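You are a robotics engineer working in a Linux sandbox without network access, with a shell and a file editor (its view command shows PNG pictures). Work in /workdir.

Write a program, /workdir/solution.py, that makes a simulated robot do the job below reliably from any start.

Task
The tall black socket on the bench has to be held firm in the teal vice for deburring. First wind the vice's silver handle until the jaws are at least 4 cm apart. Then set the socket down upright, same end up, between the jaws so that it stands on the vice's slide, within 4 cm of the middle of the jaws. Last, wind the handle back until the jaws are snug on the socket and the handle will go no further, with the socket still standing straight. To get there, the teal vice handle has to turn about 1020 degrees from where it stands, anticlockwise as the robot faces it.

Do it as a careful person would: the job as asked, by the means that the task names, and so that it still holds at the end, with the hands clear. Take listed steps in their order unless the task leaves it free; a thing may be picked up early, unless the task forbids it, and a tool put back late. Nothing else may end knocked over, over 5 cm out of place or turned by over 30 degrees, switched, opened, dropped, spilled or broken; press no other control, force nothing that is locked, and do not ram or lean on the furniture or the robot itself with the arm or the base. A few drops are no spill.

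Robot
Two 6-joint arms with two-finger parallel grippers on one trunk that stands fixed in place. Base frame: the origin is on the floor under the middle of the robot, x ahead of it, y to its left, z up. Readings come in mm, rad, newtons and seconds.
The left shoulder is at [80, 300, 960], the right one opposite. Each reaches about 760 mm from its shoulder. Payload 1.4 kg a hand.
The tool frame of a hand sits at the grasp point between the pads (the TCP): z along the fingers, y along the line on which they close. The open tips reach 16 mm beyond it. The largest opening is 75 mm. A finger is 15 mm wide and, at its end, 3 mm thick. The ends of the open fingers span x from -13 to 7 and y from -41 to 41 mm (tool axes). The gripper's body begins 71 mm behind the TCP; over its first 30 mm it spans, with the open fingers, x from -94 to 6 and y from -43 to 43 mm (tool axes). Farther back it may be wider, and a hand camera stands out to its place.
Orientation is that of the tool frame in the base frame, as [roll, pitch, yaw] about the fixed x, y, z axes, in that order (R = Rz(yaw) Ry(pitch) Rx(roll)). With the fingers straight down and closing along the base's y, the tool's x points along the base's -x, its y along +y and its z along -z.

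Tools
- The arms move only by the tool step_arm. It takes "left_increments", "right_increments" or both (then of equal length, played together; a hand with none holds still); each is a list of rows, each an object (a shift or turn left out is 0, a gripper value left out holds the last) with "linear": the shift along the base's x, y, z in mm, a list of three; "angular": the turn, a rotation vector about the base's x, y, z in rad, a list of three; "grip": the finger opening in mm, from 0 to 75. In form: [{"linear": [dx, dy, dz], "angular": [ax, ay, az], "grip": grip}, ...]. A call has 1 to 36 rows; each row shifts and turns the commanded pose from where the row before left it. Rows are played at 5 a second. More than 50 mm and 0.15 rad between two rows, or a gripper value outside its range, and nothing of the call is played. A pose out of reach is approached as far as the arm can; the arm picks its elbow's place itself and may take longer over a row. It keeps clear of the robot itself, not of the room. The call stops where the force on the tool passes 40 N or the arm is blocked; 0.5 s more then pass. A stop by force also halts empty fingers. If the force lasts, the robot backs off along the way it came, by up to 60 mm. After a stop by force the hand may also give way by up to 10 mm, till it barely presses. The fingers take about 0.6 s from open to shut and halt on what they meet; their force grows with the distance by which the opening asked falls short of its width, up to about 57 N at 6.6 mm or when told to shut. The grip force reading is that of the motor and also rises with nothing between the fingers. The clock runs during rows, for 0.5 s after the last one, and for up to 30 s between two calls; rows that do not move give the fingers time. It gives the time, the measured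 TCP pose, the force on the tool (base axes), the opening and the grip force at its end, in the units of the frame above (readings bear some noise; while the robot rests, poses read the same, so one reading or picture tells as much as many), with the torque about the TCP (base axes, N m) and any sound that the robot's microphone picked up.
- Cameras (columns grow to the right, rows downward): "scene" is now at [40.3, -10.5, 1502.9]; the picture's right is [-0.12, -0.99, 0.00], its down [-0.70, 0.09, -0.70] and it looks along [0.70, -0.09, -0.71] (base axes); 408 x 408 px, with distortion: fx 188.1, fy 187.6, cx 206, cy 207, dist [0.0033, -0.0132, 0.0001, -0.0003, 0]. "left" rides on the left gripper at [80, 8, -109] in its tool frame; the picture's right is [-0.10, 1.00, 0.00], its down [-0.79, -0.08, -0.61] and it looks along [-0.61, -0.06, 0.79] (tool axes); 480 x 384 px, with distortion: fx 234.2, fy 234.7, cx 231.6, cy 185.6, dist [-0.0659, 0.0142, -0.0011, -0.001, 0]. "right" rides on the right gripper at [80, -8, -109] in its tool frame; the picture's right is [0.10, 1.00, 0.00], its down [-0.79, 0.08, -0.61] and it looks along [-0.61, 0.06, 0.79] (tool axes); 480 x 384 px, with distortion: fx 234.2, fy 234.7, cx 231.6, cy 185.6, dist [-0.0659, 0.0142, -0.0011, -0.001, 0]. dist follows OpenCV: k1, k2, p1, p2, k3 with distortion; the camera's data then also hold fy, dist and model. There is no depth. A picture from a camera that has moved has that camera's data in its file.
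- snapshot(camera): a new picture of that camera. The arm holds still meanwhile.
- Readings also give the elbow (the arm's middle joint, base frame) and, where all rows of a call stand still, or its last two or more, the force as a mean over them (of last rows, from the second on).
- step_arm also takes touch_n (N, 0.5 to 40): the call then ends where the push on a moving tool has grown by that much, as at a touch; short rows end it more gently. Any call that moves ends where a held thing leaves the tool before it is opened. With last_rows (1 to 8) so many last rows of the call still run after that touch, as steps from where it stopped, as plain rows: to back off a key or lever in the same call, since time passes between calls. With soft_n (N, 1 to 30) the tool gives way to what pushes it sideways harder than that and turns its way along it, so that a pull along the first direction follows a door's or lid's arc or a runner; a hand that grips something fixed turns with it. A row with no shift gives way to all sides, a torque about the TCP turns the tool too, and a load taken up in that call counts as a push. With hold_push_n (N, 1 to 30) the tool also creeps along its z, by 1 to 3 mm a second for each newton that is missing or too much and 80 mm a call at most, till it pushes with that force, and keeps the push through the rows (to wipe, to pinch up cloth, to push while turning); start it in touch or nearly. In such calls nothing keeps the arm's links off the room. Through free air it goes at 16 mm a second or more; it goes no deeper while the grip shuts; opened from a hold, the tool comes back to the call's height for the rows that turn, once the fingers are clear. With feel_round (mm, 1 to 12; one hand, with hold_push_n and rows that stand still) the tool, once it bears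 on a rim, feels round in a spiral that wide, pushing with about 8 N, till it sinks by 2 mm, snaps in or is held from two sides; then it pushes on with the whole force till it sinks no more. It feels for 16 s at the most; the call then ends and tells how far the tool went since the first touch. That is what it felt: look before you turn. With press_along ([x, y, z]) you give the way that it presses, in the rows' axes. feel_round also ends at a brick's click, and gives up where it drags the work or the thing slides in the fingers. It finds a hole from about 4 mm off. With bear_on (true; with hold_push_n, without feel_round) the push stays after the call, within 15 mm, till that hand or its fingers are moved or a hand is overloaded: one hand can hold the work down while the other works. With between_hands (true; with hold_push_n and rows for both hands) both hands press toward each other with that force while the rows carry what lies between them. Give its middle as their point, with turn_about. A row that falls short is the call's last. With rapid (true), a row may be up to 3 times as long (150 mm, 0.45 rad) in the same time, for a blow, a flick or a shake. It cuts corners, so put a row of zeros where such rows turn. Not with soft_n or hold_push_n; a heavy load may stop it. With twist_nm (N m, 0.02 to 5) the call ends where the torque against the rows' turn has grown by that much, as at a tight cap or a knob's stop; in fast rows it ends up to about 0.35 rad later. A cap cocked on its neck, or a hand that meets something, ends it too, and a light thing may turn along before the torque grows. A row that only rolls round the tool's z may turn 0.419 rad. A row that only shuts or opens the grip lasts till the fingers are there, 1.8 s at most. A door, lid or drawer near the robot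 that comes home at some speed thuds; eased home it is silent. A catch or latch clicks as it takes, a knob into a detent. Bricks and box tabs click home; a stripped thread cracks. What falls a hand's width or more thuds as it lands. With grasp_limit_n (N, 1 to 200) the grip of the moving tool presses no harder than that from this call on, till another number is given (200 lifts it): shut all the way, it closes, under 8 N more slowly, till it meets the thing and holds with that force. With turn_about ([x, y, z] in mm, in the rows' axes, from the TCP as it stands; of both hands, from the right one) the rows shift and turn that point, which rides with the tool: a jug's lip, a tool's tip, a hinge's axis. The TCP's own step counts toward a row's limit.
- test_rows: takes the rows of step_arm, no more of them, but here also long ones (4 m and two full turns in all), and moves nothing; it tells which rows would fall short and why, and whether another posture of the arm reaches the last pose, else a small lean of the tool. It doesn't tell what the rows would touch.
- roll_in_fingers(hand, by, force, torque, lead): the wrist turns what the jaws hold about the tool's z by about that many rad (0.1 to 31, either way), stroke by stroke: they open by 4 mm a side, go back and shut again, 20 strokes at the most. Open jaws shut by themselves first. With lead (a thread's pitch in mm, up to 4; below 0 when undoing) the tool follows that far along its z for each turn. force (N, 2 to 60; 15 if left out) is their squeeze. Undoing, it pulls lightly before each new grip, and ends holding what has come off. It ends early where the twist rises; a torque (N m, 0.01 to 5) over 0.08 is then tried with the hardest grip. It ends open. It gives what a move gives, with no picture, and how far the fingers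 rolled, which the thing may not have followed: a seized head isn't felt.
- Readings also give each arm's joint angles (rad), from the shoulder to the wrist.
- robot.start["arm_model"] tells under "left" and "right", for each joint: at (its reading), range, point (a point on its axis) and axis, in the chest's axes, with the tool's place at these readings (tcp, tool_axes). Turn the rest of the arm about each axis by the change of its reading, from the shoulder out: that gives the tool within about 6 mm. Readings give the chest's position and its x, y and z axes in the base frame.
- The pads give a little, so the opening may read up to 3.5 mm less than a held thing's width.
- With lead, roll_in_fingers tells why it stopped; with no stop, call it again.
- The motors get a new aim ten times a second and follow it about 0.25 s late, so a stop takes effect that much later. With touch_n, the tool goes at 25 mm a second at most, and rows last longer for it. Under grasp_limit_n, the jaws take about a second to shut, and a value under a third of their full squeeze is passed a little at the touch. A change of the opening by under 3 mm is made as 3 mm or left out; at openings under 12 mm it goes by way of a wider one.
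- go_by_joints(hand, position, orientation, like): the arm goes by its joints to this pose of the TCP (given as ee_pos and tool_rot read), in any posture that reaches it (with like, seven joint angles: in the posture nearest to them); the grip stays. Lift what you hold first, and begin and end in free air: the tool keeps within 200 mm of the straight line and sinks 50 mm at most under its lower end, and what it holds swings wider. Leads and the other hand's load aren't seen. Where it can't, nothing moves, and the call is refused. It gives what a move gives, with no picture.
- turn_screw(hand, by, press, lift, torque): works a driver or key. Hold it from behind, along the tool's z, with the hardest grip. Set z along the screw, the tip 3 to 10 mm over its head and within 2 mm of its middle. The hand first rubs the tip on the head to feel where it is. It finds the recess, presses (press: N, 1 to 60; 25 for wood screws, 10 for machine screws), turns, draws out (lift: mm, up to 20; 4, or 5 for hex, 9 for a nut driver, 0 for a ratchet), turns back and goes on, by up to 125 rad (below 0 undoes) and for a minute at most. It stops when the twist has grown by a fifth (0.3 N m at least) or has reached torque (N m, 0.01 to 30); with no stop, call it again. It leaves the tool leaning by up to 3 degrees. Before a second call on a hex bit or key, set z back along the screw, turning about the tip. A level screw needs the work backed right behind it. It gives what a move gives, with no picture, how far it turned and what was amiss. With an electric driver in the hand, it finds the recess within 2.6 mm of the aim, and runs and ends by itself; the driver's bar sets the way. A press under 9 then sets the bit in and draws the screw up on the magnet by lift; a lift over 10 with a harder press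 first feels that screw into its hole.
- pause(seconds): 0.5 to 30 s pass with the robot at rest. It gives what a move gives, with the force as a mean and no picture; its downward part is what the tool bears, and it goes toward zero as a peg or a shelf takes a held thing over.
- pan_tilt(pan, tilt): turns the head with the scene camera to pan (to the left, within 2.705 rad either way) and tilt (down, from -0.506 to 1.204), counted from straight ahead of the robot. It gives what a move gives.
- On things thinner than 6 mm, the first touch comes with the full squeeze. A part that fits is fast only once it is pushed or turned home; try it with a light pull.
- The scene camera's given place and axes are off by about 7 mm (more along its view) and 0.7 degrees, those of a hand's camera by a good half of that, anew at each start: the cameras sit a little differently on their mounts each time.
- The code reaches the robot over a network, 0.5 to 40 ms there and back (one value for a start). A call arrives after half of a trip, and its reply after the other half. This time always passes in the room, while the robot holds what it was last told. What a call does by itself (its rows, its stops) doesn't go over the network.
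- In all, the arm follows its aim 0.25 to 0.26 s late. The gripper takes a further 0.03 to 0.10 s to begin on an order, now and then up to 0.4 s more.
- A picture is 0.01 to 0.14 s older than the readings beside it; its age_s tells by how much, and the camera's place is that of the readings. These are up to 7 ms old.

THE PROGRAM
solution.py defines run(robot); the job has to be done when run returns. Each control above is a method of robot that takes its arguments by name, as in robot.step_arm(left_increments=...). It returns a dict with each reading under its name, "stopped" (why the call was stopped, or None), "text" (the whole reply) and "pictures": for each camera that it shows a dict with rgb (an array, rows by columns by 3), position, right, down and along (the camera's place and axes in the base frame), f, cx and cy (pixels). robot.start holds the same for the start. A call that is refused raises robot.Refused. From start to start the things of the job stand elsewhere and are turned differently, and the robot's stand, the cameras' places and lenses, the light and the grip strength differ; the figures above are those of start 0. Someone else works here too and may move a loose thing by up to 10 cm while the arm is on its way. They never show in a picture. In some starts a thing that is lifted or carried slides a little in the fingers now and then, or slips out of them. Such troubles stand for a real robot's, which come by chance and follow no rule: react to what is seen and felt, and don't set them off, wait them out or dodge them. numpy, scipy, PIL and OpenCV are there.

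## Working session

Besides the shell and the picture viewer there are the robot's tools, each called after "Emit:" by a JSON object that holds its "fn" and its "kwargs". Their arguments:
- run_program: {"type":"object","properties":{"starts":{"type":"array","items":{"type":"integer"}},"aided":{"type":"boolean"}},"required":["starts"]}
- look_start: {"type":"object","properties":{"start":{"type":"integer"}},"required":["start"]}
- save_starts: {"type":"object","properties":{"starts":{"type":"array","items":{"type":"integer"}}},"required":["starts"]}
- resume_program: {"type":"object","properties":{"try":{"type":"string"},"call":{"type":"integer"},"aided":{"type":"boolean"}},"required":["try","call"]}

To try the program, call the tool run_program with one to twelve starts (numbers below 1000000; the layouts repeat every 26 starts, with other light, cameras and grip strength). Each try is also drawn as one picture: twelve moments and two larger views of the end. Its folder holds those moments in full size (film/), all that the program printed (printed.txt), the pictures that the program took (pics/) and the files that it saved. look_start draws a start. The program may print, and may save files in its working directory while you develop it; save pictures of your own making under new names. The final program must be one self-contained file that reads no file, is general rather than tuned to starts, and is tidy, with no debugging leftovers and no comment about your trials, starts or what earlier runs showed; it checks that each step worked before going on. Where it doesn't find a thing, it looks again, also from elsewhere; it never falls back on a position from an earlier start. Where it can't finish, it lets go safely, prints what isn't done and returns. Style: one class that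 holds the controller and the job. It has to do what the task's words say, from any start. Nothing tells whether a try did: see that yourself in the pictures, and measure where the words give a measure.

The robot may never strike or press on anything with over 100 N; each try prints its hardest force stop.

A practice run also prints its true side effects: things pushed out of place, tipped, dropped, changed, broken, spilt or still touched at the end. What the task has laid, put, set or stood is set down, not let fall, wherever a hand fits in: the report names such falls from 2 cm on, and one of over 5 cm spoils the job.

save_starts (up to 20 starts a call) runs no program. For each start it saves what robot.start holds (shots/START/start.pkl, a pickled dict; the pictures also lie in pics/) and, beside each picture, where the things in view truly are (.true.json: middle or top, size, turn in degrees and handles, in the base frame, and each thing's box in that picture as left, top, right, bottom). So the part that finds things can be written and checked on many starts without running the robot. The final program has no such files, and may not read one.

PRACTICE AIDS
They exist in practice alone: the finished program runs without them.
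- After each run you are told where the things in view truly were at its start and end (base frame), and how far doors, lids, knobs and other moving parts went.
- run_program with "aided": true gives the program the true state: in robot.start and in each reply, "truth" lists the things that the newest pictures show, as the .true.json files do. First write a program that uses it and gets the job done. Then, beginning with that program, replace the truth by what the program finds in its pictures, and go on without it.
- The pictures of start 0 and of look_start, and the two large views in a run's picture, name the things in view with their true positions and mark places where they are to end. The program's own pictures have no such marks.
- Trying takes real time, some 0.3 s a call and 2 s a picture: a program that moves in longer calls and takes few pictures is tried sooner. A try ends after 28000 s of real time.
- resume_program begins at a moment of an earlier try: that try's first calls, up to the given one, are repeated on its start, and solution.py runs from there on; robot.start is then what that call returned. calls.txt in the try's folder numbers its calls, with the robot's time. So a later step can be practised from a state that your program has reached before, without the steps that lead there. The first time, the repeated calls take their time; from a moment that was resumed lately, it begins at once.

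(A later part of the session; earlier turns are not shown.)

View /workdir/m1.png

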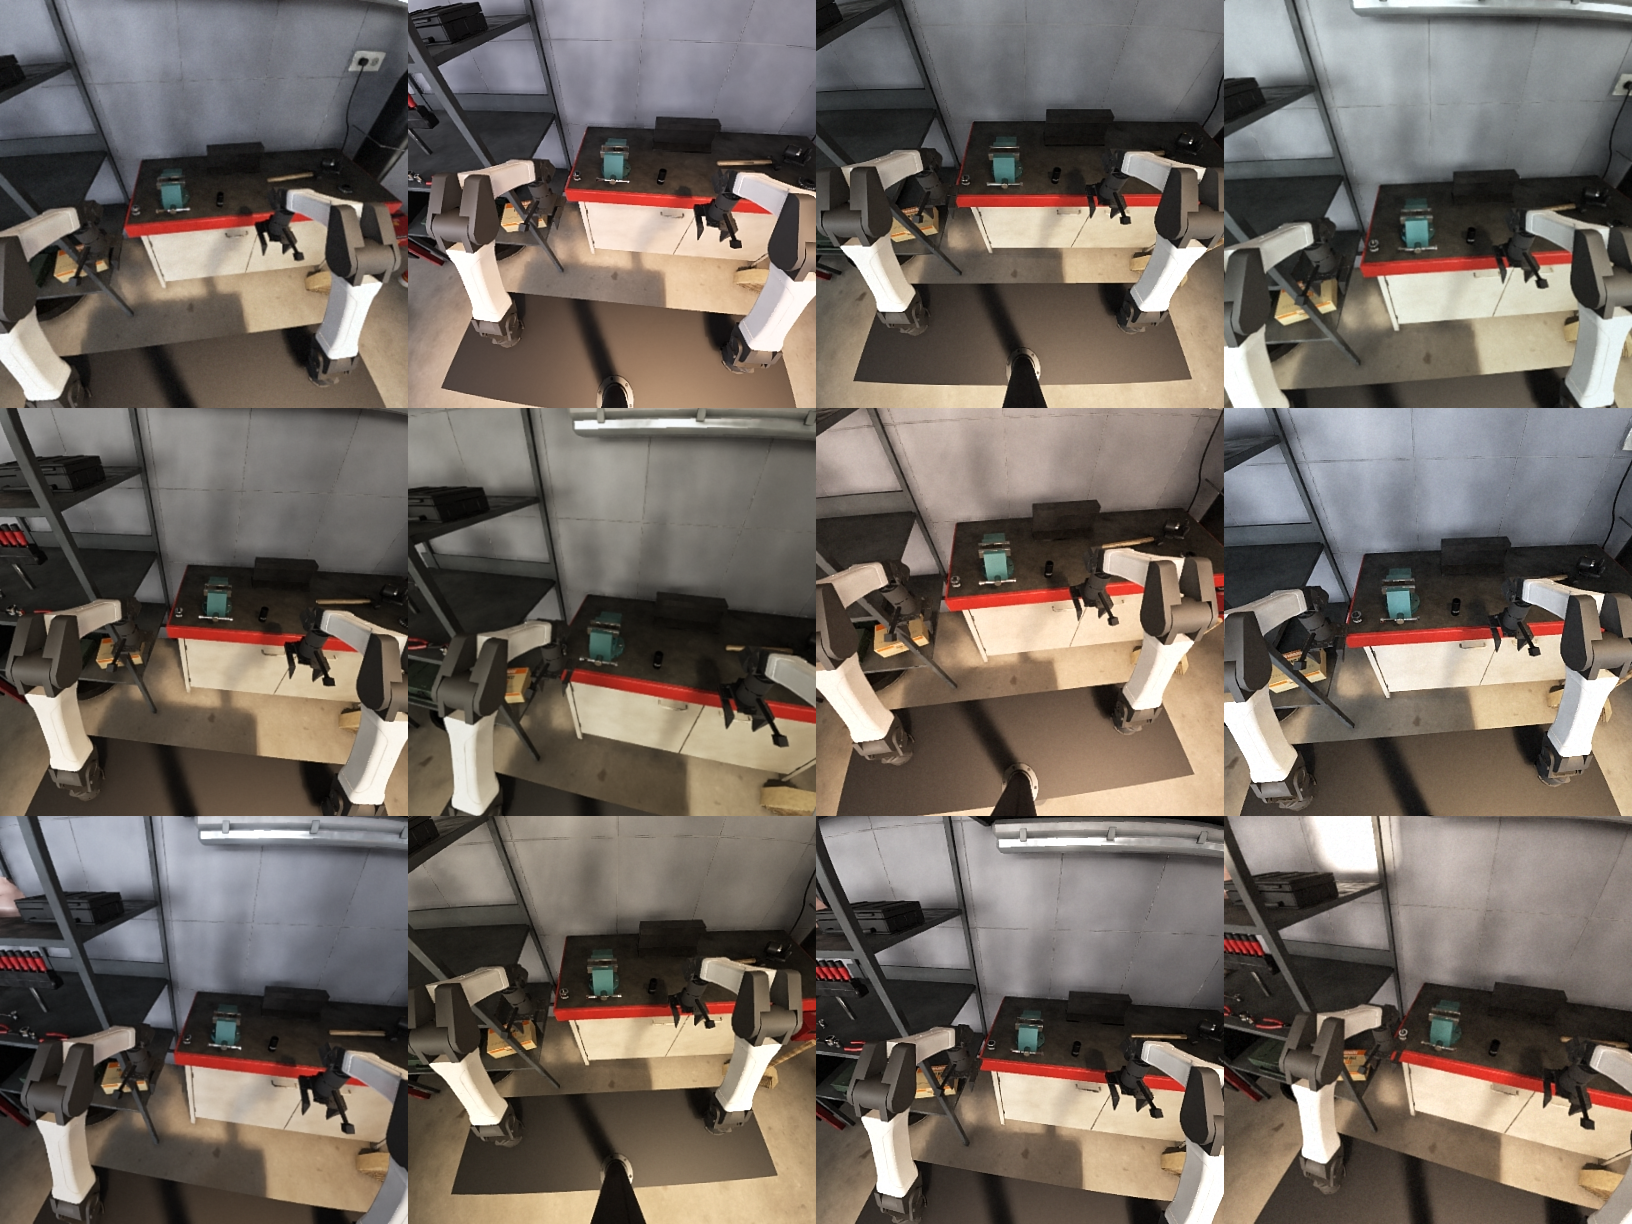

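```bash
cd /workdir; python3 -c "
from PIL import Image
import json
W=Image.new('RGB',(1600,1200))
for i,k in enumerate([2,3,13,15]):
    t=json.load(open(f'shots/{k}/pics/000_scene.true.json'))['things']
    b=[o for o in t if o['name']=='teal vice jaw'][0]['box']
    cx=(b[0]+b[2])//2+15; cy=(b[1]+b[3])//2
    im=Image.open(f'shots/{k}/pics/000_scene.png').crop((cx-66,cy-50,cx+67,cy+50)).resize((800,600),Image.BICUBIC)
    W.paste(im,((i%2)*800,(i//2)*600))
W.save('m1.png')
W=Image.new('RGB',(480*3,384*2))
for i,k in enumerate([2,3,5]):
    W.paste(Image.open(f'shots/{k}/pics/000_left.png'),(i*480,0))
    W.paste(Image.open(f'shots/{k}/pics/000_right.png'),(i*480,384))
W.save('m2.png')
"
```

```text
(no output)
```

View /workdir/m1.png

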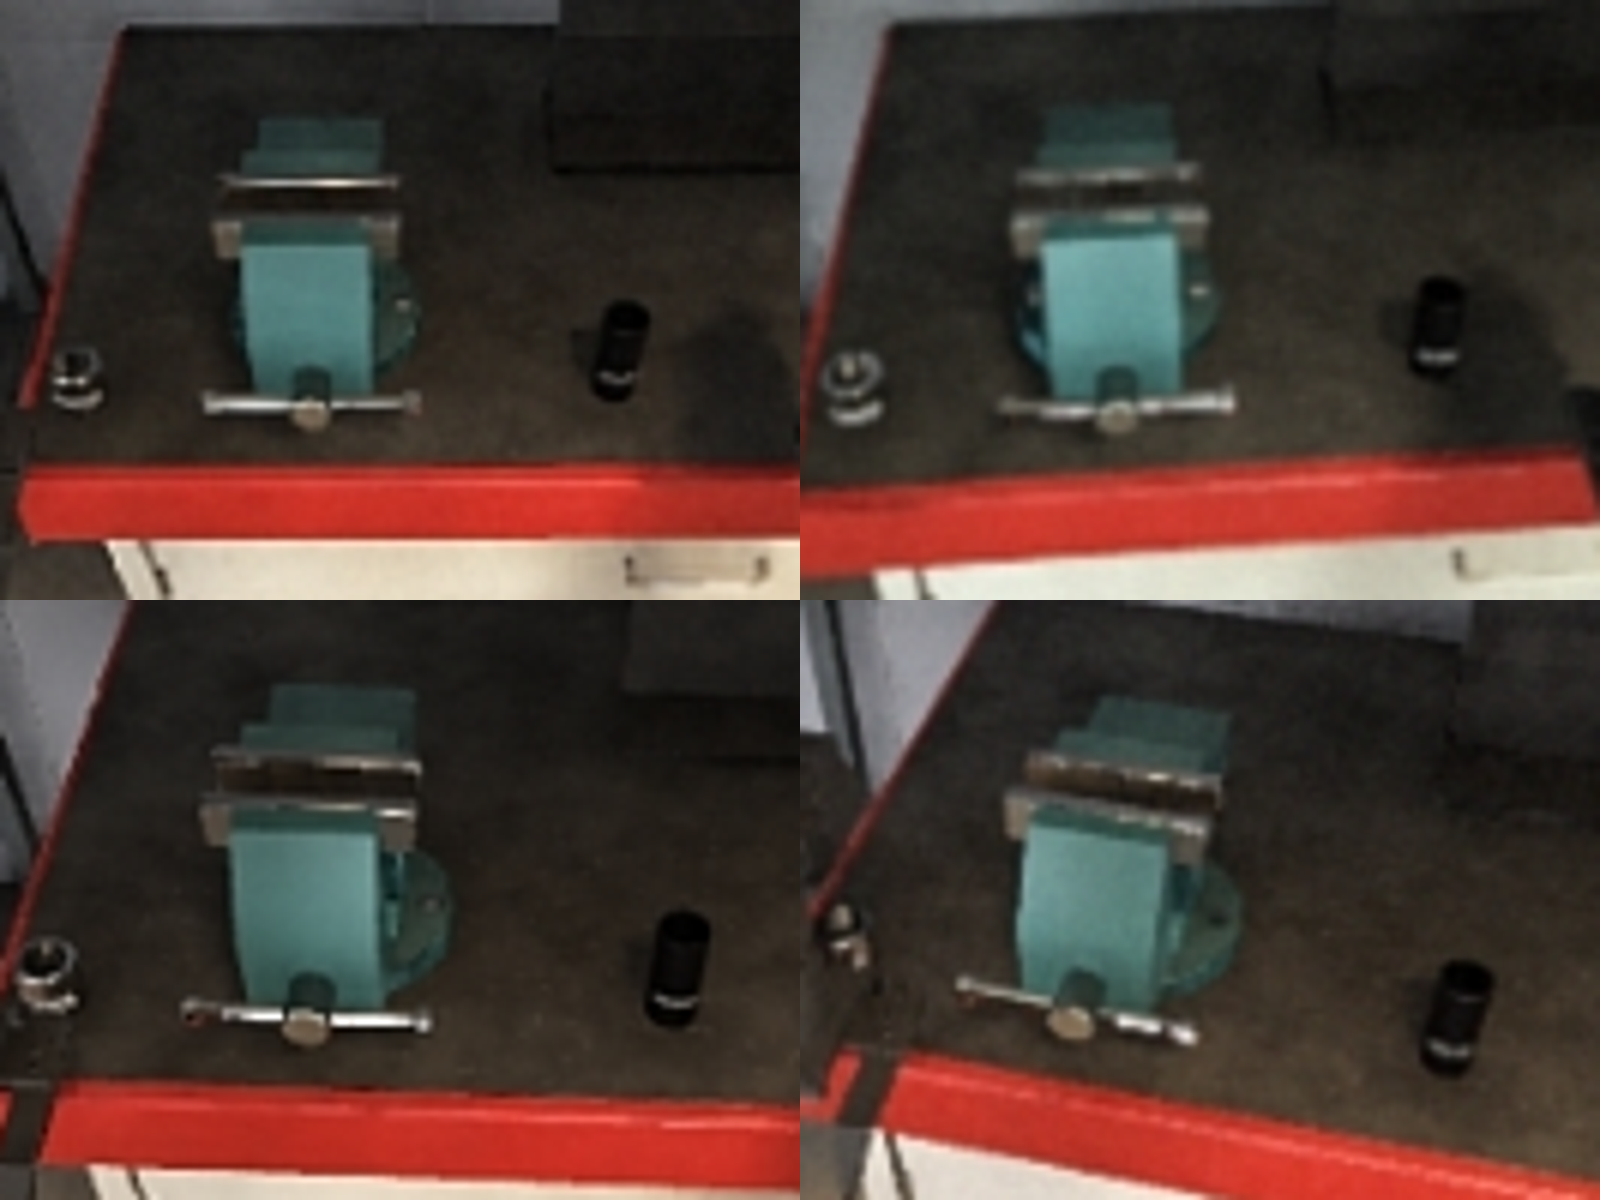

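View /workdir/m2.png

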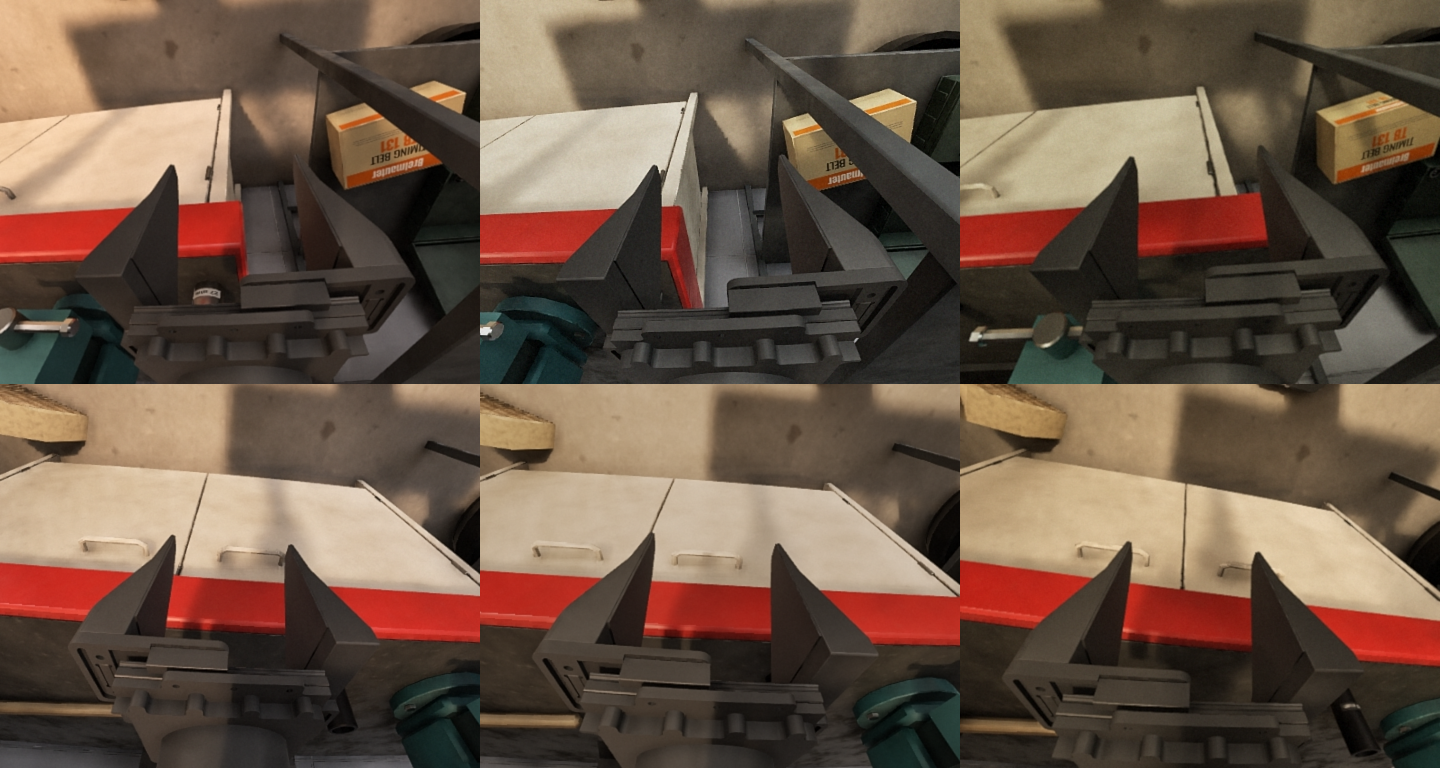

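```bash
mkdir -p /workdir/dev && cd /workdir && cat > dev/kin.py <<'EOF'
import numpy as np, cv2
from scipy.spatial.transform import Rotation as Rot
def rv(v): return cv2.Rodrigues(np.asarray(v,float))[0]
def vr(R): return Rot.from_matrix(R).as_rotvec()
def rpy(a): return Rot.from_euler('xyz',a).as_matrix()
def torpy(R): return Rot.from_matrix(R).as_euler('xyz')
J=[0,1,3,4,5,6]
def tool(yaw,pitch,roll=0):
    """deg; pitch down"""
    R0=np.array([[0,0,1.],[0,1,0],[-1,0,0]])
    return rv([0,0,np.radians(yaw)])@rv([0,np.radians(pitch),0])@rv([np.radians(roll),0,0])@R0
class Arm:
    def __init__(s,start,side):
        m=start['arm_model'][side]; s.side=side
        c=np.array(start['chest position'])
        s.q0=np.array(m['at'])[J]; s.ax=np.array(m['axis'])[J]; s.ax/=np.linalg.norm(s.ax,axis=1)[:,None]
        s.pt=np.array(m['point'])[J]+c; s.rng=np.array(m['range'])[J]
        s.p0=np.array(m['tcp'])+c; s.R0=Rot.from_matrix(np.array(m['tool_axes']).T).as_matrix()
    def fk(s,q,jac=False):
        R=np.eye(3); t=np.zeros(3); A=[];P=[]
        for a,p,d in zip(s.ax,s.pt,q-s.q0):
            A.append(R@a);P.append(R@p+t)
            r=rv(a*d); t=R@(p-r@p)+t; R=R@r
        p=R@s.p0+t; Rt=R@s.R0
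        if not jac: return p,Rt
        A=np.array(A);P=np.array(P)
        return p,Rt,np.vstack([np.cross(A,p-P).T,A.T]),P
    def ik(s,p,R,q=None,margin=0.0):
        q=np.array([0,.8,1.3,0,1.57,0.]) if q is None else q.copy()
        lo=s.rng[:,0]+margin; hi=s.rng[:,1]-margin; lo[2]=max(lo[2],0.26)
        W=np.array([1,1,1,200,200,200.])
        for i in range(100):
            pp,RR,Jm,_=s.fk(q,True)
            e=np.r_[p-pp,vr(R@RR.T)]*W
            if np.linalg.norm(e)<0.05: break
            Jw=Jm*W[:,None]
            d=np.linalg.solve(Jw.T@Jw+100*np.eye(6),Jw.T@e)
            d*=min(1,0.4/np.abs(d).max())
            q=np.clip(q+d,lo,hi)
        return q,np.linalg.norm(e)
EOF
cat > dev/t1.py <<'EOF'
import pickle,sys
sys.path.insert(0,'dev')
from kin import *
np.set_printoptions(precision=2,suppress=True,linewidth=150)
st=pickle.load(open('shots/2/start.pkl','rb'))
A={s:Arm(st,s) for s in('left','right')}
L=[(633,70),(633,20),(583,-30),(583,20),(583,70),(583,120),(533,20),(533,70),(533,120),(533,170)]
for hx,hy in L:
    out=[]
    for s in A:
        for z in (1000,1050):
            best=None
            for th in range(-10,70,2):
                g=np.array([hx+87,hy,z]); yaw=np.degrees(np.arctan2(g[1]-A[s].pt[0][1],g[0]-60))
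                q,e=A[s].ik(g,tool(yaw,th))
                if e<0.5 and q[2]>0.4: best=th
            out.append(best)
    print(hx,hy,out, [A[s].ik(np.array([hx,hy,915-44]),tool(0,0))[0] for s in A])
# bench edge
p=st['pictures']['scene']
rgb=p['rgb'].astype(int)
red=(rgb[...,0]>1.8*rgb[...,1])&(rgb[...,0]>100)
for u in (170,200,240):
    v=np.nonzero(red[:,u])[0]; print(u,v.min(),v.max())
    d=p['along']+p['right']*(u-p['cx'])/p['f']+p['down']*(v.min()-.5-p['cy'])/p['fy']
    print(p['position']+d*(840-p['position'][2])/d[2])
EOF
python3 dev/t1.py
```

```text
633 70 [24, 20, 6, 0] [array([ 0.51,  0.96,  1.75, -1.14,  2.09,  0.  ]), array([ 0.74,  1.2 ,  1.2 , -0.83,  2.31,  0.  ])]
633 20 [20, 14, 14, 8] [array([ 0.6 ,  1.02,  1.6 , -1.05,  2.17,  0.  ]), array([ 0.67,  1.09,  1.44, -0.96,  2.24,  0.  ])]
583 -30 [26, 20, 32, 26] [array([ 0.75,  1.  ,  1.64, -1.07,  2.32,  0.  ]), array([ 0.65,  0.91,  1.86, -1.2 ,  2.22,  0.  ])]
583 20 [32, 26, 28, 22] [array([ 0.67,  0.92,  1.83, -1.18,  2.24,  0.  ]), array([ 0.73,  0.99,  1.68, -1.1 ,  2.3 ,  0.  ])]
583 70 [36, 30, 20, 16] [array([ 0.57,  0.86,  1.98, -1.27,  2.14,  0.  ]), array([ 0.8 ,  1.08,  1.47, -0.98,  2.37,  0.  ])]
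583 120 [40, 34, 12, 6] [array([ 0.47,  0.82,  2.1 , -1.35,  2.04,  0.  ]), array([ 0.87,  1.21,  1.19, -0.82,  2.44,  0.  ])]
533 20 [42, 36, 38, 32] [array([ 0.74,  0.85,  2.02, -1.3 ,  2.31,  0.  ]), array([ 0.81,  0.9 ,  1.88, -1.21,  2.38,  0.  ])]
533 70 [46, 40, 32, 26] [array([ 0.64,  0.79,  2.18, -1.4 ,  2.21,  0.  ]), array([ 0.88,  0.99,  1.68, -1.09,  2.45,  0.  ])]
533 120 [50, 44, 24, 18] [array([ 0.53,  0.75,  2.3 , -1.48,  2.1 ,  0.  ]), array([ 0.94,  1.1 ,  1.43, -0.95,  2.51,  0.  ])]
533 170 [52, 46, 16, 10] [array([ 0.4 ,  0.72,  2.4 , -1.54,  1.97,  0.  ]), array([ 0.99,  1.25,  1.1 , -0.78,  2.56,  0.  ])]
170 195 206
[541.46 165.05 840.  ]
200 194 206
[548.59  33.17 840.  ]
240 194 206
[ 550.59 -143.58  840.  ]
```

```bash
cd /workdir && cat > dev/base.py <<'EOF'
import pickle
np.set_printoptions(precision=2,suppress=True,linewidth=170)
class X:
    def __init__(s,robot):
        s.r=robot; s.last=robot.start; s.log=[]
        st=robot.start
        s.A={h:Arm(st,h) for h in('left','right')}
        s.cmd={h:s.pose(h) for h in s.A}
    def pose(s,h): return np.array(s.last[h+'_ee_pos']),rpy(s.last[h+'_tool_rot'])
    def q(s,h): return np.array(s.last[h+'_joint angles'])[J]
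    def call(s,name,tag='',**k):
        r=getattr(s.r,name)(**k)
        if 'left_ee_pos' in r: s.last=r
        s.log.append((name,tag,k,dict(r),dict(s.cmd)))
        return r
    def rows(s,h,p,R,step=25,ang=0.1,grip=None):
        p0,R0=s.cmd[h]; d=np.asarray(p,float)-p0; w=vr(R@R0.T)
        n=int(max(1,np.ceil(np.linalg.norm(d)/step),np.ceil(np.linalg.norm(w)/ang)))
        rows=[{'linear':(d/n).tolist(),'angular':(w/n).tolist()} for i in range(n)]
        if grip is not None: rows[0]['grip']=grip
        return rows
    def move(s,h,p,R,step=25,ang=0.1,grip=None,tag='',**k):
        s.cmd[h]=s.pose(h) if getattr(s,'rebase',False) else s.cmd[h]
        rows=s.rows(h,p,R,step,ang,grip)+[{}]*2
        s.cmd[h]=(np.asarray(p,float),R)
        for i in range(0,len(rows),36):
            r=s.call('step_arm',tag,**{h+'_increments':rows[i:i+36]},**k)
            if r['stopped']: break
        s.rep(h,tag)
        return r
    def rep(s,h,tag=''):
        p,R=s.pose(h); pc,Rc=s.cmd[h]; r=s.last
        print(tag,h,'t',r['time_s'],'p',p,'dp',p-pc,'dR',np.degrees(vr(R@Rc.T)),'q',s.q(h),'F',r[h+'_contact_force'],'T',r[h+'_wrist_torque'],'g',r[h+'_grip_width'],r[h+'_grip_force'],r['stopped'])
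    def snap(s,c,tag=''): return s.call('snapshot',tag,camera=c)
    def save(s): pickle.dump((dict(s.r.start),s.log),open('log.pkl','wb'))
def thing(r,n): return [t for t in r['truth'] if t['name']==n][0]
EOF
cat > dev/e1.py <<'EOF'
def run(robot):
    x=X(robot)
    try:
        H=np.array(thing(robot.start,'teal vice handle')['centre'])
        for i in range(3):
            r=x.move('right',*x.cmd['right'],tag='zero')
        print(r['text'], r.keys(), r['pictures'].keys())
        r=x.snap('right'); print(r['text'], r.keys())
        def go(h,d,y,p,ro=0,both=False):
            x.move(h,H+d,tool(y,p,ro),tag=str((d,y,p,ro)))
            x.snap(h)
            if both: x.snap('left' if h=='right' else 'right')
        x.move('right',[397,-300,1050],tool(0,90)); x.move('left',[397,300,1050],tool(0,90))
        go('right',[-60,-60,130],30,80)
        go('right',[-60,-60,80],30,60)
        go('right',[-60,-30,40],20,40)
        go('right',[-60,0,-20],0,20)
        go('right',[-60,0,-44],0,0)
        go('right',[-60,0,0],0,45)
        go('right',[-30,0,130],0,70)
        go('right',[30,-40,130],40,55)
        go('right',[60,-100,120],70,55)
        go('right',[60,-120,60],80,50)
        go('right',[0,-220,60],10,55)
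        go('right',[-20,-220,0],10,20)
        go('right',[-100,-220,60],10,10)
        go('left',[-60,60,130],-30,80)
        go('left',[-60,60,80],-30,60)
        go('left',[30,40,140],-30,60)
        go('left',[80,60,140],-60,60)
        go('left',[87,110,100],-85,55)
        go('left',[-60,60,130],-30,60)
        go('left',[-160,-50,90],-80,45)
        go('left',[-160,-50,30],-80,25)
        x.snap('scene')
    finally: x.save()
EOF
cat dev/kin.py dev/base.py dev/e1.py > solution.py
```

```text
(no output)
```

Emit:
{"fn": "run_program", "kwargs": {"starts": [2], "aided": true}}

```text
start 2: the program ran to its end; ended at 50 s after 49 calls; force stops 0; side effects: none; picture: runs/004_start2/film.png
truly, at the start (base frame, mm): teal vice handle middle [533.0, 70.0, 915.0], turned to 1620.0 degrees (shut 0.0, open 2880.0); impact socket middle [610.0, -150.0, 877.0], turned -90.0 degrees; teal vice jaws top [630.0, 70.0, 937.0], turned -90.0 degrees; socket middle [600.0, 251.0, 859.0], turned -90.0 degrees; teal vice jaw middle [622.0, 70.0, 930.0], slid to 27.0 (shut 0.0, open 48.0)
truly, at the end (base frame, mm): teal vice handle middle [533.0, 70.0, 915.0], turned to 1620.0 degrees (shut 0.0, open 2880.0); impact socket middle [610.0, -150.0, 877.0], turned -90.0 degrees; teal vice jaws top [630.0, 70.0, 937.0], turned -90.0 degrees; teal vice jaw middle [622.0, 70.0, 930.0], slid to 27.0 (shut 0.0, open 48.0); socket middle [600.0, 251.0, 859.0], turned -90.0 degrees
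truly, parts that move: teal vice handle turns from 0 (shut) to 2880 (open) degrees: 1620 at the start, 1620 to 1620 on the way, 1620 at the end; teal vice jaw slides from 0 (shut) to 48 (open) mm: 27 at the start, 27 to 27 on the way, 27 at the end
0], 80, 50, 0) right t 26.2 p [ 535.9 -224.5  937. ] dp [ -57.1 -174.5  -38. ] dR [ -6.59  12.78 -23.32] q [ 0.05  0.8   0.9   1.24  1.08 -0.82] F [6.0, 1.9, 1.7] T [-0.05, 0.05, -0.03] g 75.0 0.0 None
([0, -220, 60], 10, 55, 0) right t 29.8 p [ 476.9 -322.9  938.8] dp [ -56.1 -172.9  -36.2] dR [  7.25  10.04 -23.42] q [-0.09  0.32  1.64  0.74  1.53  0.19] F [2.6, 0.5, -0.2] T [-0.03, 0.04, 0.04] g 75.0 0.1 None
([-20, -220, 0], 10, 20, 0) right t 32.1 p [ 457.5 -324.9  885. ] dp [ -55.5 -174.9  -30. ] dR [ 18.84  11.21 -14.41] q [-0.18  0.09  2.55 -0.55  1.34  0.26] F [-0.4, 1.2, 2.6] T [-0.02, 0.05, -0.05] g 75.0 0.0 None
([-100, -220, 60], 10, 10, 0) right t 33.9 p [ 377.5 -325.4  944.2] dp [ -55.5 -175.4  -30.8] dR [ 20.84  11.6  -10.64] q [-0.3  -0.47  2.84 -0.44  1.2   0.27] F [3.2, 0.7, 0.4] T [-0.05, -0.09, -0.03] g 75.0 0.1 None
([-60, 60, 130], -30, 80, 0) left t 35.9 p [ 453.3  176.3 1008.7] dp [-19.7  46.3 -36.3] dR [0.23 1.33 8.02] q [ 0.3   0.66  0.81  1.52  1.55 -0.08] F [-5.3, 1.9, -2.4] T [0.0, -0.04, 0.04] g 75.0 0.0 None
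([-60, 60, 80], -30, 60, 0) left t 37.6 p [452.8 174.8 953.4] dp [-20.2  44.8 -41.6] dR [-1.26  4.08  7.02] q [ 0.28  0.28  1.63  0.77  1.47 -0.09] F [3.6, -2.3, 0.8] T [0.05, 0.05, 0.05] g 75.0 0.0 None
([30, 40, 140], -30, 60, 0) left t 39.6 p [ 541.7  153.9 1020.6] dp [-21.3  43.9 -34.4] dR [-1.84  2.58  6.81] q [ 0.27  0.73  0.69  1.23  1.46 -0.1 ] F [-7.9, 1.6, -2.9] T [0.02, -0.07, 0.05] g 75.0 0.1 None
([80, 60, 140], -60, 60, 0) left t 40.7 p [ 554.8  159.9 1016.8] dp [-58.2  29.9 -38.2] dR [-0.47  3.3  28.65] q [ 0.24  0.93  0.33  1.42  1.39 -0.25] F [-5.1, 0.7, -0.8] T [0.0, -0.11, 0.05] g 75.0 0.0 None
([87, 110, 100], -85, 55, 0) left t 42.6 p [563.5 209.6 978.5] dp [-56.5  29.6 -36.5] dR [ 0.76  5.67 27.93] q [ 0.08  0.94  0.48  1.41  1.08 -0.81] F [-6.9, 0.1, -2.1] T [0.0, -0.02, 0.06] g 75.0 0.0 None
([-60, 60, 130], -30, 60, 0) left t 45.6 p [ 418.8  160.7 1003.1] dp [-54.2  30.7 -41.9] dR [-2.43  2.79 28.1 ] q [0.38 0.15 1.6  0.91 1.69 0.34] F [4.4, -0.5, 0.1] T [-0.02, -0.04, -0.09] g 75.0 0.0 None
([-160, -50, 90], -80, 45, 0) left t 48.6 p [316.8  52.8 964.8] dp [-56.2  32.8 -40.2] dR [-0.07 11.17 27.13] q [ 0.64 -0.09  2.09  0.48  1.26 -0.1 ] F [2.5, -1.6, 1.0] T [0.04, 0.04, 0.1] g 75.0 0.0 None
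([-160, -50, 30], -80, 25, 0) left t 50.3 p [316.4  50.1 906.8] dp [-56.6  30.1 -38.2] dR [-1.79 18.46 21.14] q [ 0.52 -0.08  2.57 -0.32  0.99 -0.01] F [-0.5, -0.5, 2.2] T [0.08, 0.02, 0.03] g 75.0 0.0 None
```

```bash
cd /workdir; ls runs/004_start2 runs/004_start2/pics | head -80; cat runs/004_start2/printed.txt | cut -c1-260; head -20 runs/004_start2/calls.txt | cut -c1-250
```

```text
runs/004_start2:
calls.txt
film
film.png
log.pkl
pics
printed.txt
solution.py

runs/004_start2/pics:
000_left.json
000_left.png
000_right.json
000_right.png
000_scene.json
000_scene.png
004_right.json
004_right.png
009_right.json
009_right.png
012_right.json
012_right.png
014_right.json
014_right.png
016_right.json
016_right.png
019_right.json
019_right.png
021_right.json
021_right.png
023_right.json
023_right.png
026_right.json
026_right.png
028_right.json
028_right.png
030_right.json
030_right.png
033_right.json
033_right.png
035_right.json
035_right.png
037_right.json
037_right.png
040_left.json
040_left.png
042_left.json
042_left.png
044_left.json
044_left.png
046_left.json
046_left.png
049_left.json
049_left.png
051_left.json
051_left.png
054_left.json
054_left.png
056_left.json
056_left.png
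057_scene.json
057_scene.png
zero right t 1.1 p [ 397.6 -299.6  885.1] dp [0.  0.3 0. ] dR [0. 0. 0.] q [ 0.01  0.46  1.63  1.04  1.58 -0.01] F [0.8, -0.1, 0.8] T [0.01, 0.0, 0.0] g 75.0 0.1 None
zero right t 2.3 p [ 397.6 -299.6  885.1] dp [0.  0.3 0. ] dR [0. 0. 0.] q [ 0.01  0.46  1.63  1.04  1.58 -0.01] F [0.1, 0.4, 1.1] T [0.0, -0.01, -0.01] g 75.0 0.1 None
zero right t 3.4 p [ 397.6 -299.7  885.1] dp [0.  0.2 0. ] dR [0. 0. 0.] q [ 0.01  0.46  1.63  1.04  1.58 -0.01] F [0.6, -0.1, 0.3] T [0.02, 0.0, -0.02] g 75.0 0.1 None
time_s: 3.4
left_ee_pos: [398.1, 301.3, 886.3]
left_tool_rot: [-3.134, 0.005, 3.142]
left_contact_force: [0.2, 0.0, -0.4]
left_mean force: [-0.15, 0.01, 0.1]
left_wrist_torque: [-0.03, -0.04, 0.02]
left_grip_width: 75.0
left_grip_force: 0.0
left_joint angles: [-0.005, 0.464, 0.0, 1.625, 1.047, 1.564, -0.005]
left_elbow: [198.1, 301.0, 1195.8]
right_ee_pos: [397.6, -299.7, 885.1]
right_tool_rot: [-3.135, 0.004, -3.131]
right_contact_force: [0.6, -0.1, 0.3]
right_mean force: [-0.03, -0.08, -0.39]
right_wrist_torque: [0.02, 0.0, -0.02]
right_grip_width: 75.0
right_grip_force: 0.1
right_joint angles: [0.005, 0.464, 0.0, 1.628, 1.044, 1.578, -0.005]
right_elbow: [197.9, -299.1, 1196.0]
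right joints allow a turn about the tool's z of: [2.094, -2.094]
chest position: [0.1, 0.1, 959.8]
chest axes: [[1.0, 0.0, 0.0], [0.0, 1.0, 0.0], [0.0, 0.0, 1.0]]
head pan, tilt: [0.01, 0.969] dict_keys(['stopped', 'text', 'time_s', 'left_ee_pos', 'left_tool_rot', 'left_contact_force', 'left_mean force', 'left_wrist_torque', 'left_grip_width', 'left_grip_force', 'left_joint angles', 'left_elbow', 'right_ee_pos', 'right_
taken dict_keys(['stopped', 'text', 'taken', 'truth', 'pictures'])
 right t 5.4 p [ 395.5 -299.3 1009.5] dp [ -1.5   0.7 -40.5] dR [-0.38 -0.12  0.49] q [ 0.01  0.44  1.17  1.53  1.58 -0.  ] F [-9.2, -0.3, -4.6] T [0.02, -0.08, 0.05] g 75.0 0.0 None
 left t 7.1 p [ 395.2  300.9 1010.6] dp [ -1.8   0.9 -39.4] dR [-0.09 -0.4  -0.09] q [-0.    0.43  1.17  1.53  1.57 -0.01] F [-3.9, 0.7, -2.6] T [-0.06, -0.06, -0.07] g 75.0 0.1 None
([-60, -60, 130], 30, 80, 0) right t 8.8 p [ 424.4 -181.  1007.1] dp [ -48.6 -191.   -37.9] dR [ -1.39   5.35 -18.19] q [0.3  0.58 0.95 1.53 1.57 0.1 ] F [-1.4, -1.4, -0.9] T [-0.05, 0.02, 0.07] g 75.0 0.1 None
([-60, -60, 80], 30, 60, 0) right t 10.6 p [ 425.4 -179.8  953.1] dp [ -47.6 -189.8  -41.9] dR [  3.48   9.16 -17.21] q [0.27 0.23 1.69 0.82 1.49 0.09] F [4.6, 1.8, 1.5] T [-0.02, 0.05, -0.05] g 75.0 0.0 None
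([-60, -30, 40], 20, 40, 0) right t 12.3 p [ 426.4 -150.5  912.6] dp [ -46.6 -190.5  -42.4] dR [ 10.13  10.06 -13.03] q [0.36 0.04 2.21 0.12 1.59 0.33] F [3.0, 1.6, 0.3] T [-0.02, 0.06, 0.01] g 75.0 0.0 None
([-60, 0, -20], 0, 20, 0) right t 14.3 p [ 428.  -119.9  858.9] dp [ -45.  -189.9  -36.1] dR [16.83  5.66 -7.64] q [ 0.62  0.25  2.54 -0.68  2.13  0.62] F [1.0, -0.9, 3.0] T [-0.03, 0.06, 0.03] g 75.0 0.0 None
([-60, 0, -44], 0, 0, 0) right t 15.7 p [ 427.8 -118.8  838.4] dp [ -45.2 -188.8  -32.6] dR [18.62  8.86 -2.27] q [ 0.68  0.64  2.66 -1.52  2.25  0.45] F [0.3, -0.4, 5.1] T [0.0, 0.1, -0.01] g 75.0 0.1 None
([-60, 0, 0], 0, 45, 0) right t 18.2 p [ 424.6 -118.5  883. ] dp [ -48.4 -188.5  -32. ] dR [ 11.38   8.27 -14.25] q [0.52 0.22 2.05 0.3  1.88 0.75] F [-2.4, -1.1, 0.1] T [-0.03, -0.05, 0.03] g 75.0 0.0 None
([-30, 0, 130], 0, 70, 0) right t 20.4 p [ 454.1 -119.4 1012.6] dp [ -48.9 -189.4  -32.4] dR [  4.19   8.05 -18.17] q [0.4  0.68 0.75 1.52 1.67 0.72] F [-6.2, -2.4, -2.8] T [-0.01, -0.04, -0.05] g 75.0 0.1 None
([30, -40, 130], 40, 55, 0) right t 23.0 p [ 515.4 -158.8 1008.5] dp [ -47.6 -188.8  -36.5] dR [  0.36  12.58 -16.38] q [ 0.25  0.65  0.86  1.22  1.4  -0.09] F [4.2, 1.7, 1.4] T [-0.06, 0.07, -0.05] g 75.0 0.1 None
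([60, -100, 120], 70, 55, 0) right t 24.6 p [ 535.  -204.2 1003.5] dp [ -58.  -174.2  -31.5] dR [ -4.81  11.08 -24.27] q [ 0.13  0.91  0.41  1.53  1.22 -0.58] F [-8.9, -0.5, -3.7] T [-0.03, -0.06, -0.09] g 75.0 0.0 None
([60, -120, 60], 80, 50, 0) right t 26.2 p [ 535.9 -224.5  937. ] dp [ -57.1 -174.5  -38. ] dR [ -6.59  12.78 -23.32] q [ 0.05  0.8   0.9   1.24  1.08 -0.82] F [6.0, 1.9, 1.7] T [-0.05, 0.05, -0.03] g 75.0 0.0 None
([0, -220, 60], 10, 55, 0) right t 29.8 p [ 476.9 -322.9  938.8] dp [ -56.1 -172.9  -36.2] dR [  7.25  10.04 -23.42] q [-0.09  0.32  1.64  0.74  1.53  0.19] F [2.6, 0.5, -0.2] T [-0.03, 0.04, 0.04] g 75.0 0.1 None
([-20, -220, 0], 10, 20, 0) right t 32.1 p [ 457.5 -324.9  885. ] dp [ -55.5 -174.9  -30. ] dR [ 18.84  11.21 -14.41] q [-0.18  0.09  2.55 -0.55  1.34  0.26] F [-0.4, 1.2, 2.6] T [-0.02, 0.05, -0.05] g 75.0 0.0 None
([-100, -220, 60], 10, 10, 0) right t 33.9 p [ 377.5 -325.4  944.2] dp [ -55.5 -175.4  -30.8] dR [ 20.84  11.6  -10.64] q [-0.3  -0.47  2.84 -0.44  1.2   0.27] F [3.2, 0.7, 0.4] T [-0.05, -0.09, -0.03] g 75.0 0.1 None
([-60, 60, 130], -30, 80, 0) left t 35.9 p [ 453.3  176.3 1008.7] dp [-19.7  46.3 -36.3] dR [0.23 1.33 8.02] q [ 0.3   0.66  0.81  1.52  1.55 -0.08] F [-5.3, 1.9, -2.4] T [0.0, -0.04, 0.04] g 75.0 0.0 None
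([-60, 60, 80], -30, 60, 0) left t 37.6 p [452.8 174.8 953.4] dp [-20.2  44.8 -41.6] dR [-1.26  4.08  7.02] q [ 0.28  0.28  1.63  0.77  1.47 -0.09] F [3.6, -2.3, 0.8] T [0.05, 0.05, 0.05] g 75.0 0.0 None
([30, 40, 140], -30, 60, 0) left t 39.6 p [ 541.7  153.9 1020.6] dp [-21.3  43.9 -34.4] dR [-1.84  2.58  6.81] q [ 0.27  0.73  0.69  1.23  1.46 -0.1 ] F [-7.9, 1.6, -2.9] T [0.02, -0.07, 0.05] g 75.0 0.1 None
([80, 60, 140], -60, 60, 0) left t 40.7 p [ 554.8  159.9 1016.8] dp [-58.2  29.9 -38.2] dR [-0.47  3.3  28.65] q [ 0.24  0.93  0.33  1.42  1.39 -0.25] F [-5.1, 0.7, -0.8] T [0.0, -0.11, 0.05] g 75.0 0.0 None
([87, 110, 100], -85, 55, 0) left t 42.6 p [563.5 209.6 978.5] dp [-56.5  29.6 -36.5] dR [ 0.76  5.67 27.93] q [ 0.08  0.94  0.48  1.41  1.08 -0.81] F [-6.9, 0.1, -2.1] T [0.0, -0.02, 0.06] g 75.0 0.0 None
([-60, 60, 130], -30, 60, 0) left t 45.6 p [ 418.8  160.7 1003.1] dp [-54.2  30.7 -41.9] dR [-2.43  2.79 28.1 ] q [0.38 0.15 1.6  0.91 1.69 0.34] F [4.4, -0.5, 0.1] T [-0.02, -0.04, -0.09] g 75.0 0.0 None
([-160, -50, 90], -80, 45, 0) left t 48.6 p [316.8  52.8 964.8] dp [-56.2  32.8 -40.2] dR [-0.07 11.17 27.13] q [ 0.64 -0.09  2.09  0.48  1.26 -0.1 ] F [2.5, -1.6, 1.0] T [0.04, 0.04, 0.1] g 75.0 0.0 None
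([-160, -50, 30], -80, 25, 0) left t 50.3 p [316.4  50.1 906.8] dp [-56.6  30.1 -38.2] dR [-1.79 18.46 21.14] q [ 0.52 -0.08  2.57 -0.32  0.99 -0.01] F [-0.5, -0.5, 2.2] T [0.08, 0.02, 0.03] g 75.0 0.0 None
1 1.1 s step_arm
2 2.3 s step_arm
3 3.4 s step_arm
4 3.4 s snapshot
5 5.4 s step_arm
6 7.1 s step_arm
7 8.8 s step_arm
8 8.8 s snapshot
9 10.6 s step_arm
10 10.6 s snapshot
11 12.3 s step_arm
12 12.4 s snapshot
13 14.3 s step_arm
14 14.3 s snapshot
15 15.7 s step_arm
16 15.7 s snapshot
17 18.2 s step_arm
18 18.3 s snapshot
19 20.4 s step_arm
20 20.4 s snapshot
```

```bash
cd /workdir; python3 -c "
import pickle
st,log=pickle.load(open('runs/004_start2/log.pkl','rb'))
for i in (4,6,8,9):
    n,tag,k,r,c=log[i]
    print(i,n,tag,[len(v) for v in k.values()]);print('\n'.join(l for l in r['text'].split('\n') if not l.startswith('left'))); print(list(r.keys()), list(r['pictures']))
"
python3 -c "
from PIL import Image
import glob
f=sorted(glob.glob('runs/004_start2/pics/0*_[lr]*.png'))[3:]
W=Image.new('RGB',(480*4,384*3))
for i,k in enumerate([f[j] for j in (0,1,2,3,4,7,13,14,15,17,19,20)]):
    W.paste(Image.open(k).rotate(180),((i%4)*480,(i//4)*384))
W.save('m1.png')"
```

```text
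4 step_arm  [9]
time_s: 5.4
right_ee_pos: [395.5, -299.3, 1009.5]
right_tool_rot: [-3.135, 0.002, -3.133]
right_contact_force: [-9.2, -0.3, -4.6]
right_wrist_torque: [0.02, -0.08, 0.05]
right_grip_width: 75.0
right_grip_force: 0.0
right_joint angles: [0.005, 0.438, 0.0, 1.169, 1.532, 1.578, -0.003]
right_elbow: [191.9, -299.0, 1199.0]
right hand out of reach, approached as far as the arm can: row 6 (row 6: joint 4 at its end (1 is at the shoulder); short by 17.0 mm and 0.0 rad)
right joints allow a turn about the tool's z of: [2.094, -2.094]
chest position: [0.1, 0.1, 959.8]
chest axes: [[1.0, 0.0, 0.0], [0.0, 1.0, 0.0], [0.0, 0.0, 1.0]]
head pan, tilt: [0.01, 0.969]
['stopped', 'text', 'time_s', 'left_ee_pos', 'left_tool_rot', 'left_contact_force', 'left_wrist_torque', 'left_grip_width', 'left_grip_force', 'left_joint angles', 'left_elbow', 'right_ee_pos', 'right_tool_rot', 'right_contact_force', 'right_wrist_torque', 'right_grip_width', 'right_grip_force', 'right_joint angles', 'right_elbow', 'right hand out of reach, approached as far as the arm can', "right joints allow a turn about the tool's z of", 'chest position', 'chest axes', 'head pan, tilt', 'truth', 'pictures'] []
6 step_arm ([-60, -60, 130], 30, 80, 0) [15]
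time_s: 8.8
right_ee_pos: [424.4, -181.0, 1007.1]
right_tool_rot: [3.131, 0.079, -2.937]
right_contact_force: [-1.4, -1.4, -0.9]
right_wrist_torque: [-0.05, 0.02, 0.07]
right_grip_width: 75.0
right_grip_force: 0.1
right_joint angles: [0.304, 0.585, 0.0, 0.946, 1.532, 1.567, 0.099]
right_elbow: [217.8, -250.1, 1179.9]
right hand out of reach, approached as far as the arm can: row 6 (row 6: joint 4 at its end (1 is at the shoulder); short by 24.0 mm and 0.035 rad)
right joints allow a turn about the tool's z of: [1.92, -2.269]
chest position: [0.1, 0.1, 959.8]
chest axes: [[1.0, 0.0, 0.0], [0.0, 1.0, 0.0], [0.0, 0.0, 1.0]]
head pan, tilt: [0.01, 0.969]
['stopped', 'text', 'time_s', 'left_ee_pos', 'left_tool_rot', 'left_contact_force', 'left_wrist_torque', 'left_grip_width', 'left_grip_force', 'left_joint angles', 'left_elbow', 'right_ee_pos', 'right_tool_rot', 'right_contact_force', 'right_wrist_torque', 'right_grip_width', 'right_grip_force', 'right_joint angles', 'right_elbow', 'right hand out of reach, approached as far as the arm can', "right joints allow a turn about the tool's z of", 'chest position', 'chest axes', 'head pan, tilt', 'truth', 'pictures'] []
8 step_arm ([-60, -60, 80], 30, 60, 0) [6]
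time_s: 10.6
right_ee_pos: [425.4, -179.8, 953.1]
right_tool_rot: [3.018, 0.394, -2.974]
right_contact_force: [4.6, 1.8, 1.5]
right_mean force: [4.76, 1.92, 1.35]
right_wrist_torque: [-0.02, 0.05, -0.05]
right_grip_width: 75.0
right_grip_force: 0.0
right_joint angles: [0.271, 0.227, 0.0, 1.689, 0.82, 1.485, 0.094]
right_elbow: [137.0, -278.9, 1217.0]
right joints allow a turn about the tool's z of: [1.92, -2.269]
chest position: [0.1, 0.1, 959.8]
chest axes: [[1.0, 0.0, 0.0], [0.0, 1.0, 0.0], [0.0, 0.0, 1.0]]
head pan, tilt: [0.01, 0.969]
['stopped', 'text', 'time_s', 'left_ee_pos', 'left_tool_rot', 'left_contact_force', 'left_mean force', 'left_wrist_torque', 'left_grip_width', 'left_grip_force', 'left_joint angles', 'left_elbow', 'right_ee_pos', 'right_tool_rot', 'right_contact_force', 'right_mean force', 'right_wrist_torque', 'right_grip_width', 'right_grip_force', 'right_joint angles', 'right_elbow', "right joints allow a turn about the tool's z of", 'chest position', 'chest axes', 'head pan, tilt', 'truth', 'pictures'] []
9 snapshot  [5]
taken
['stopped', 'text', 'taken', 'truth', 'pictures'] ['right']
```

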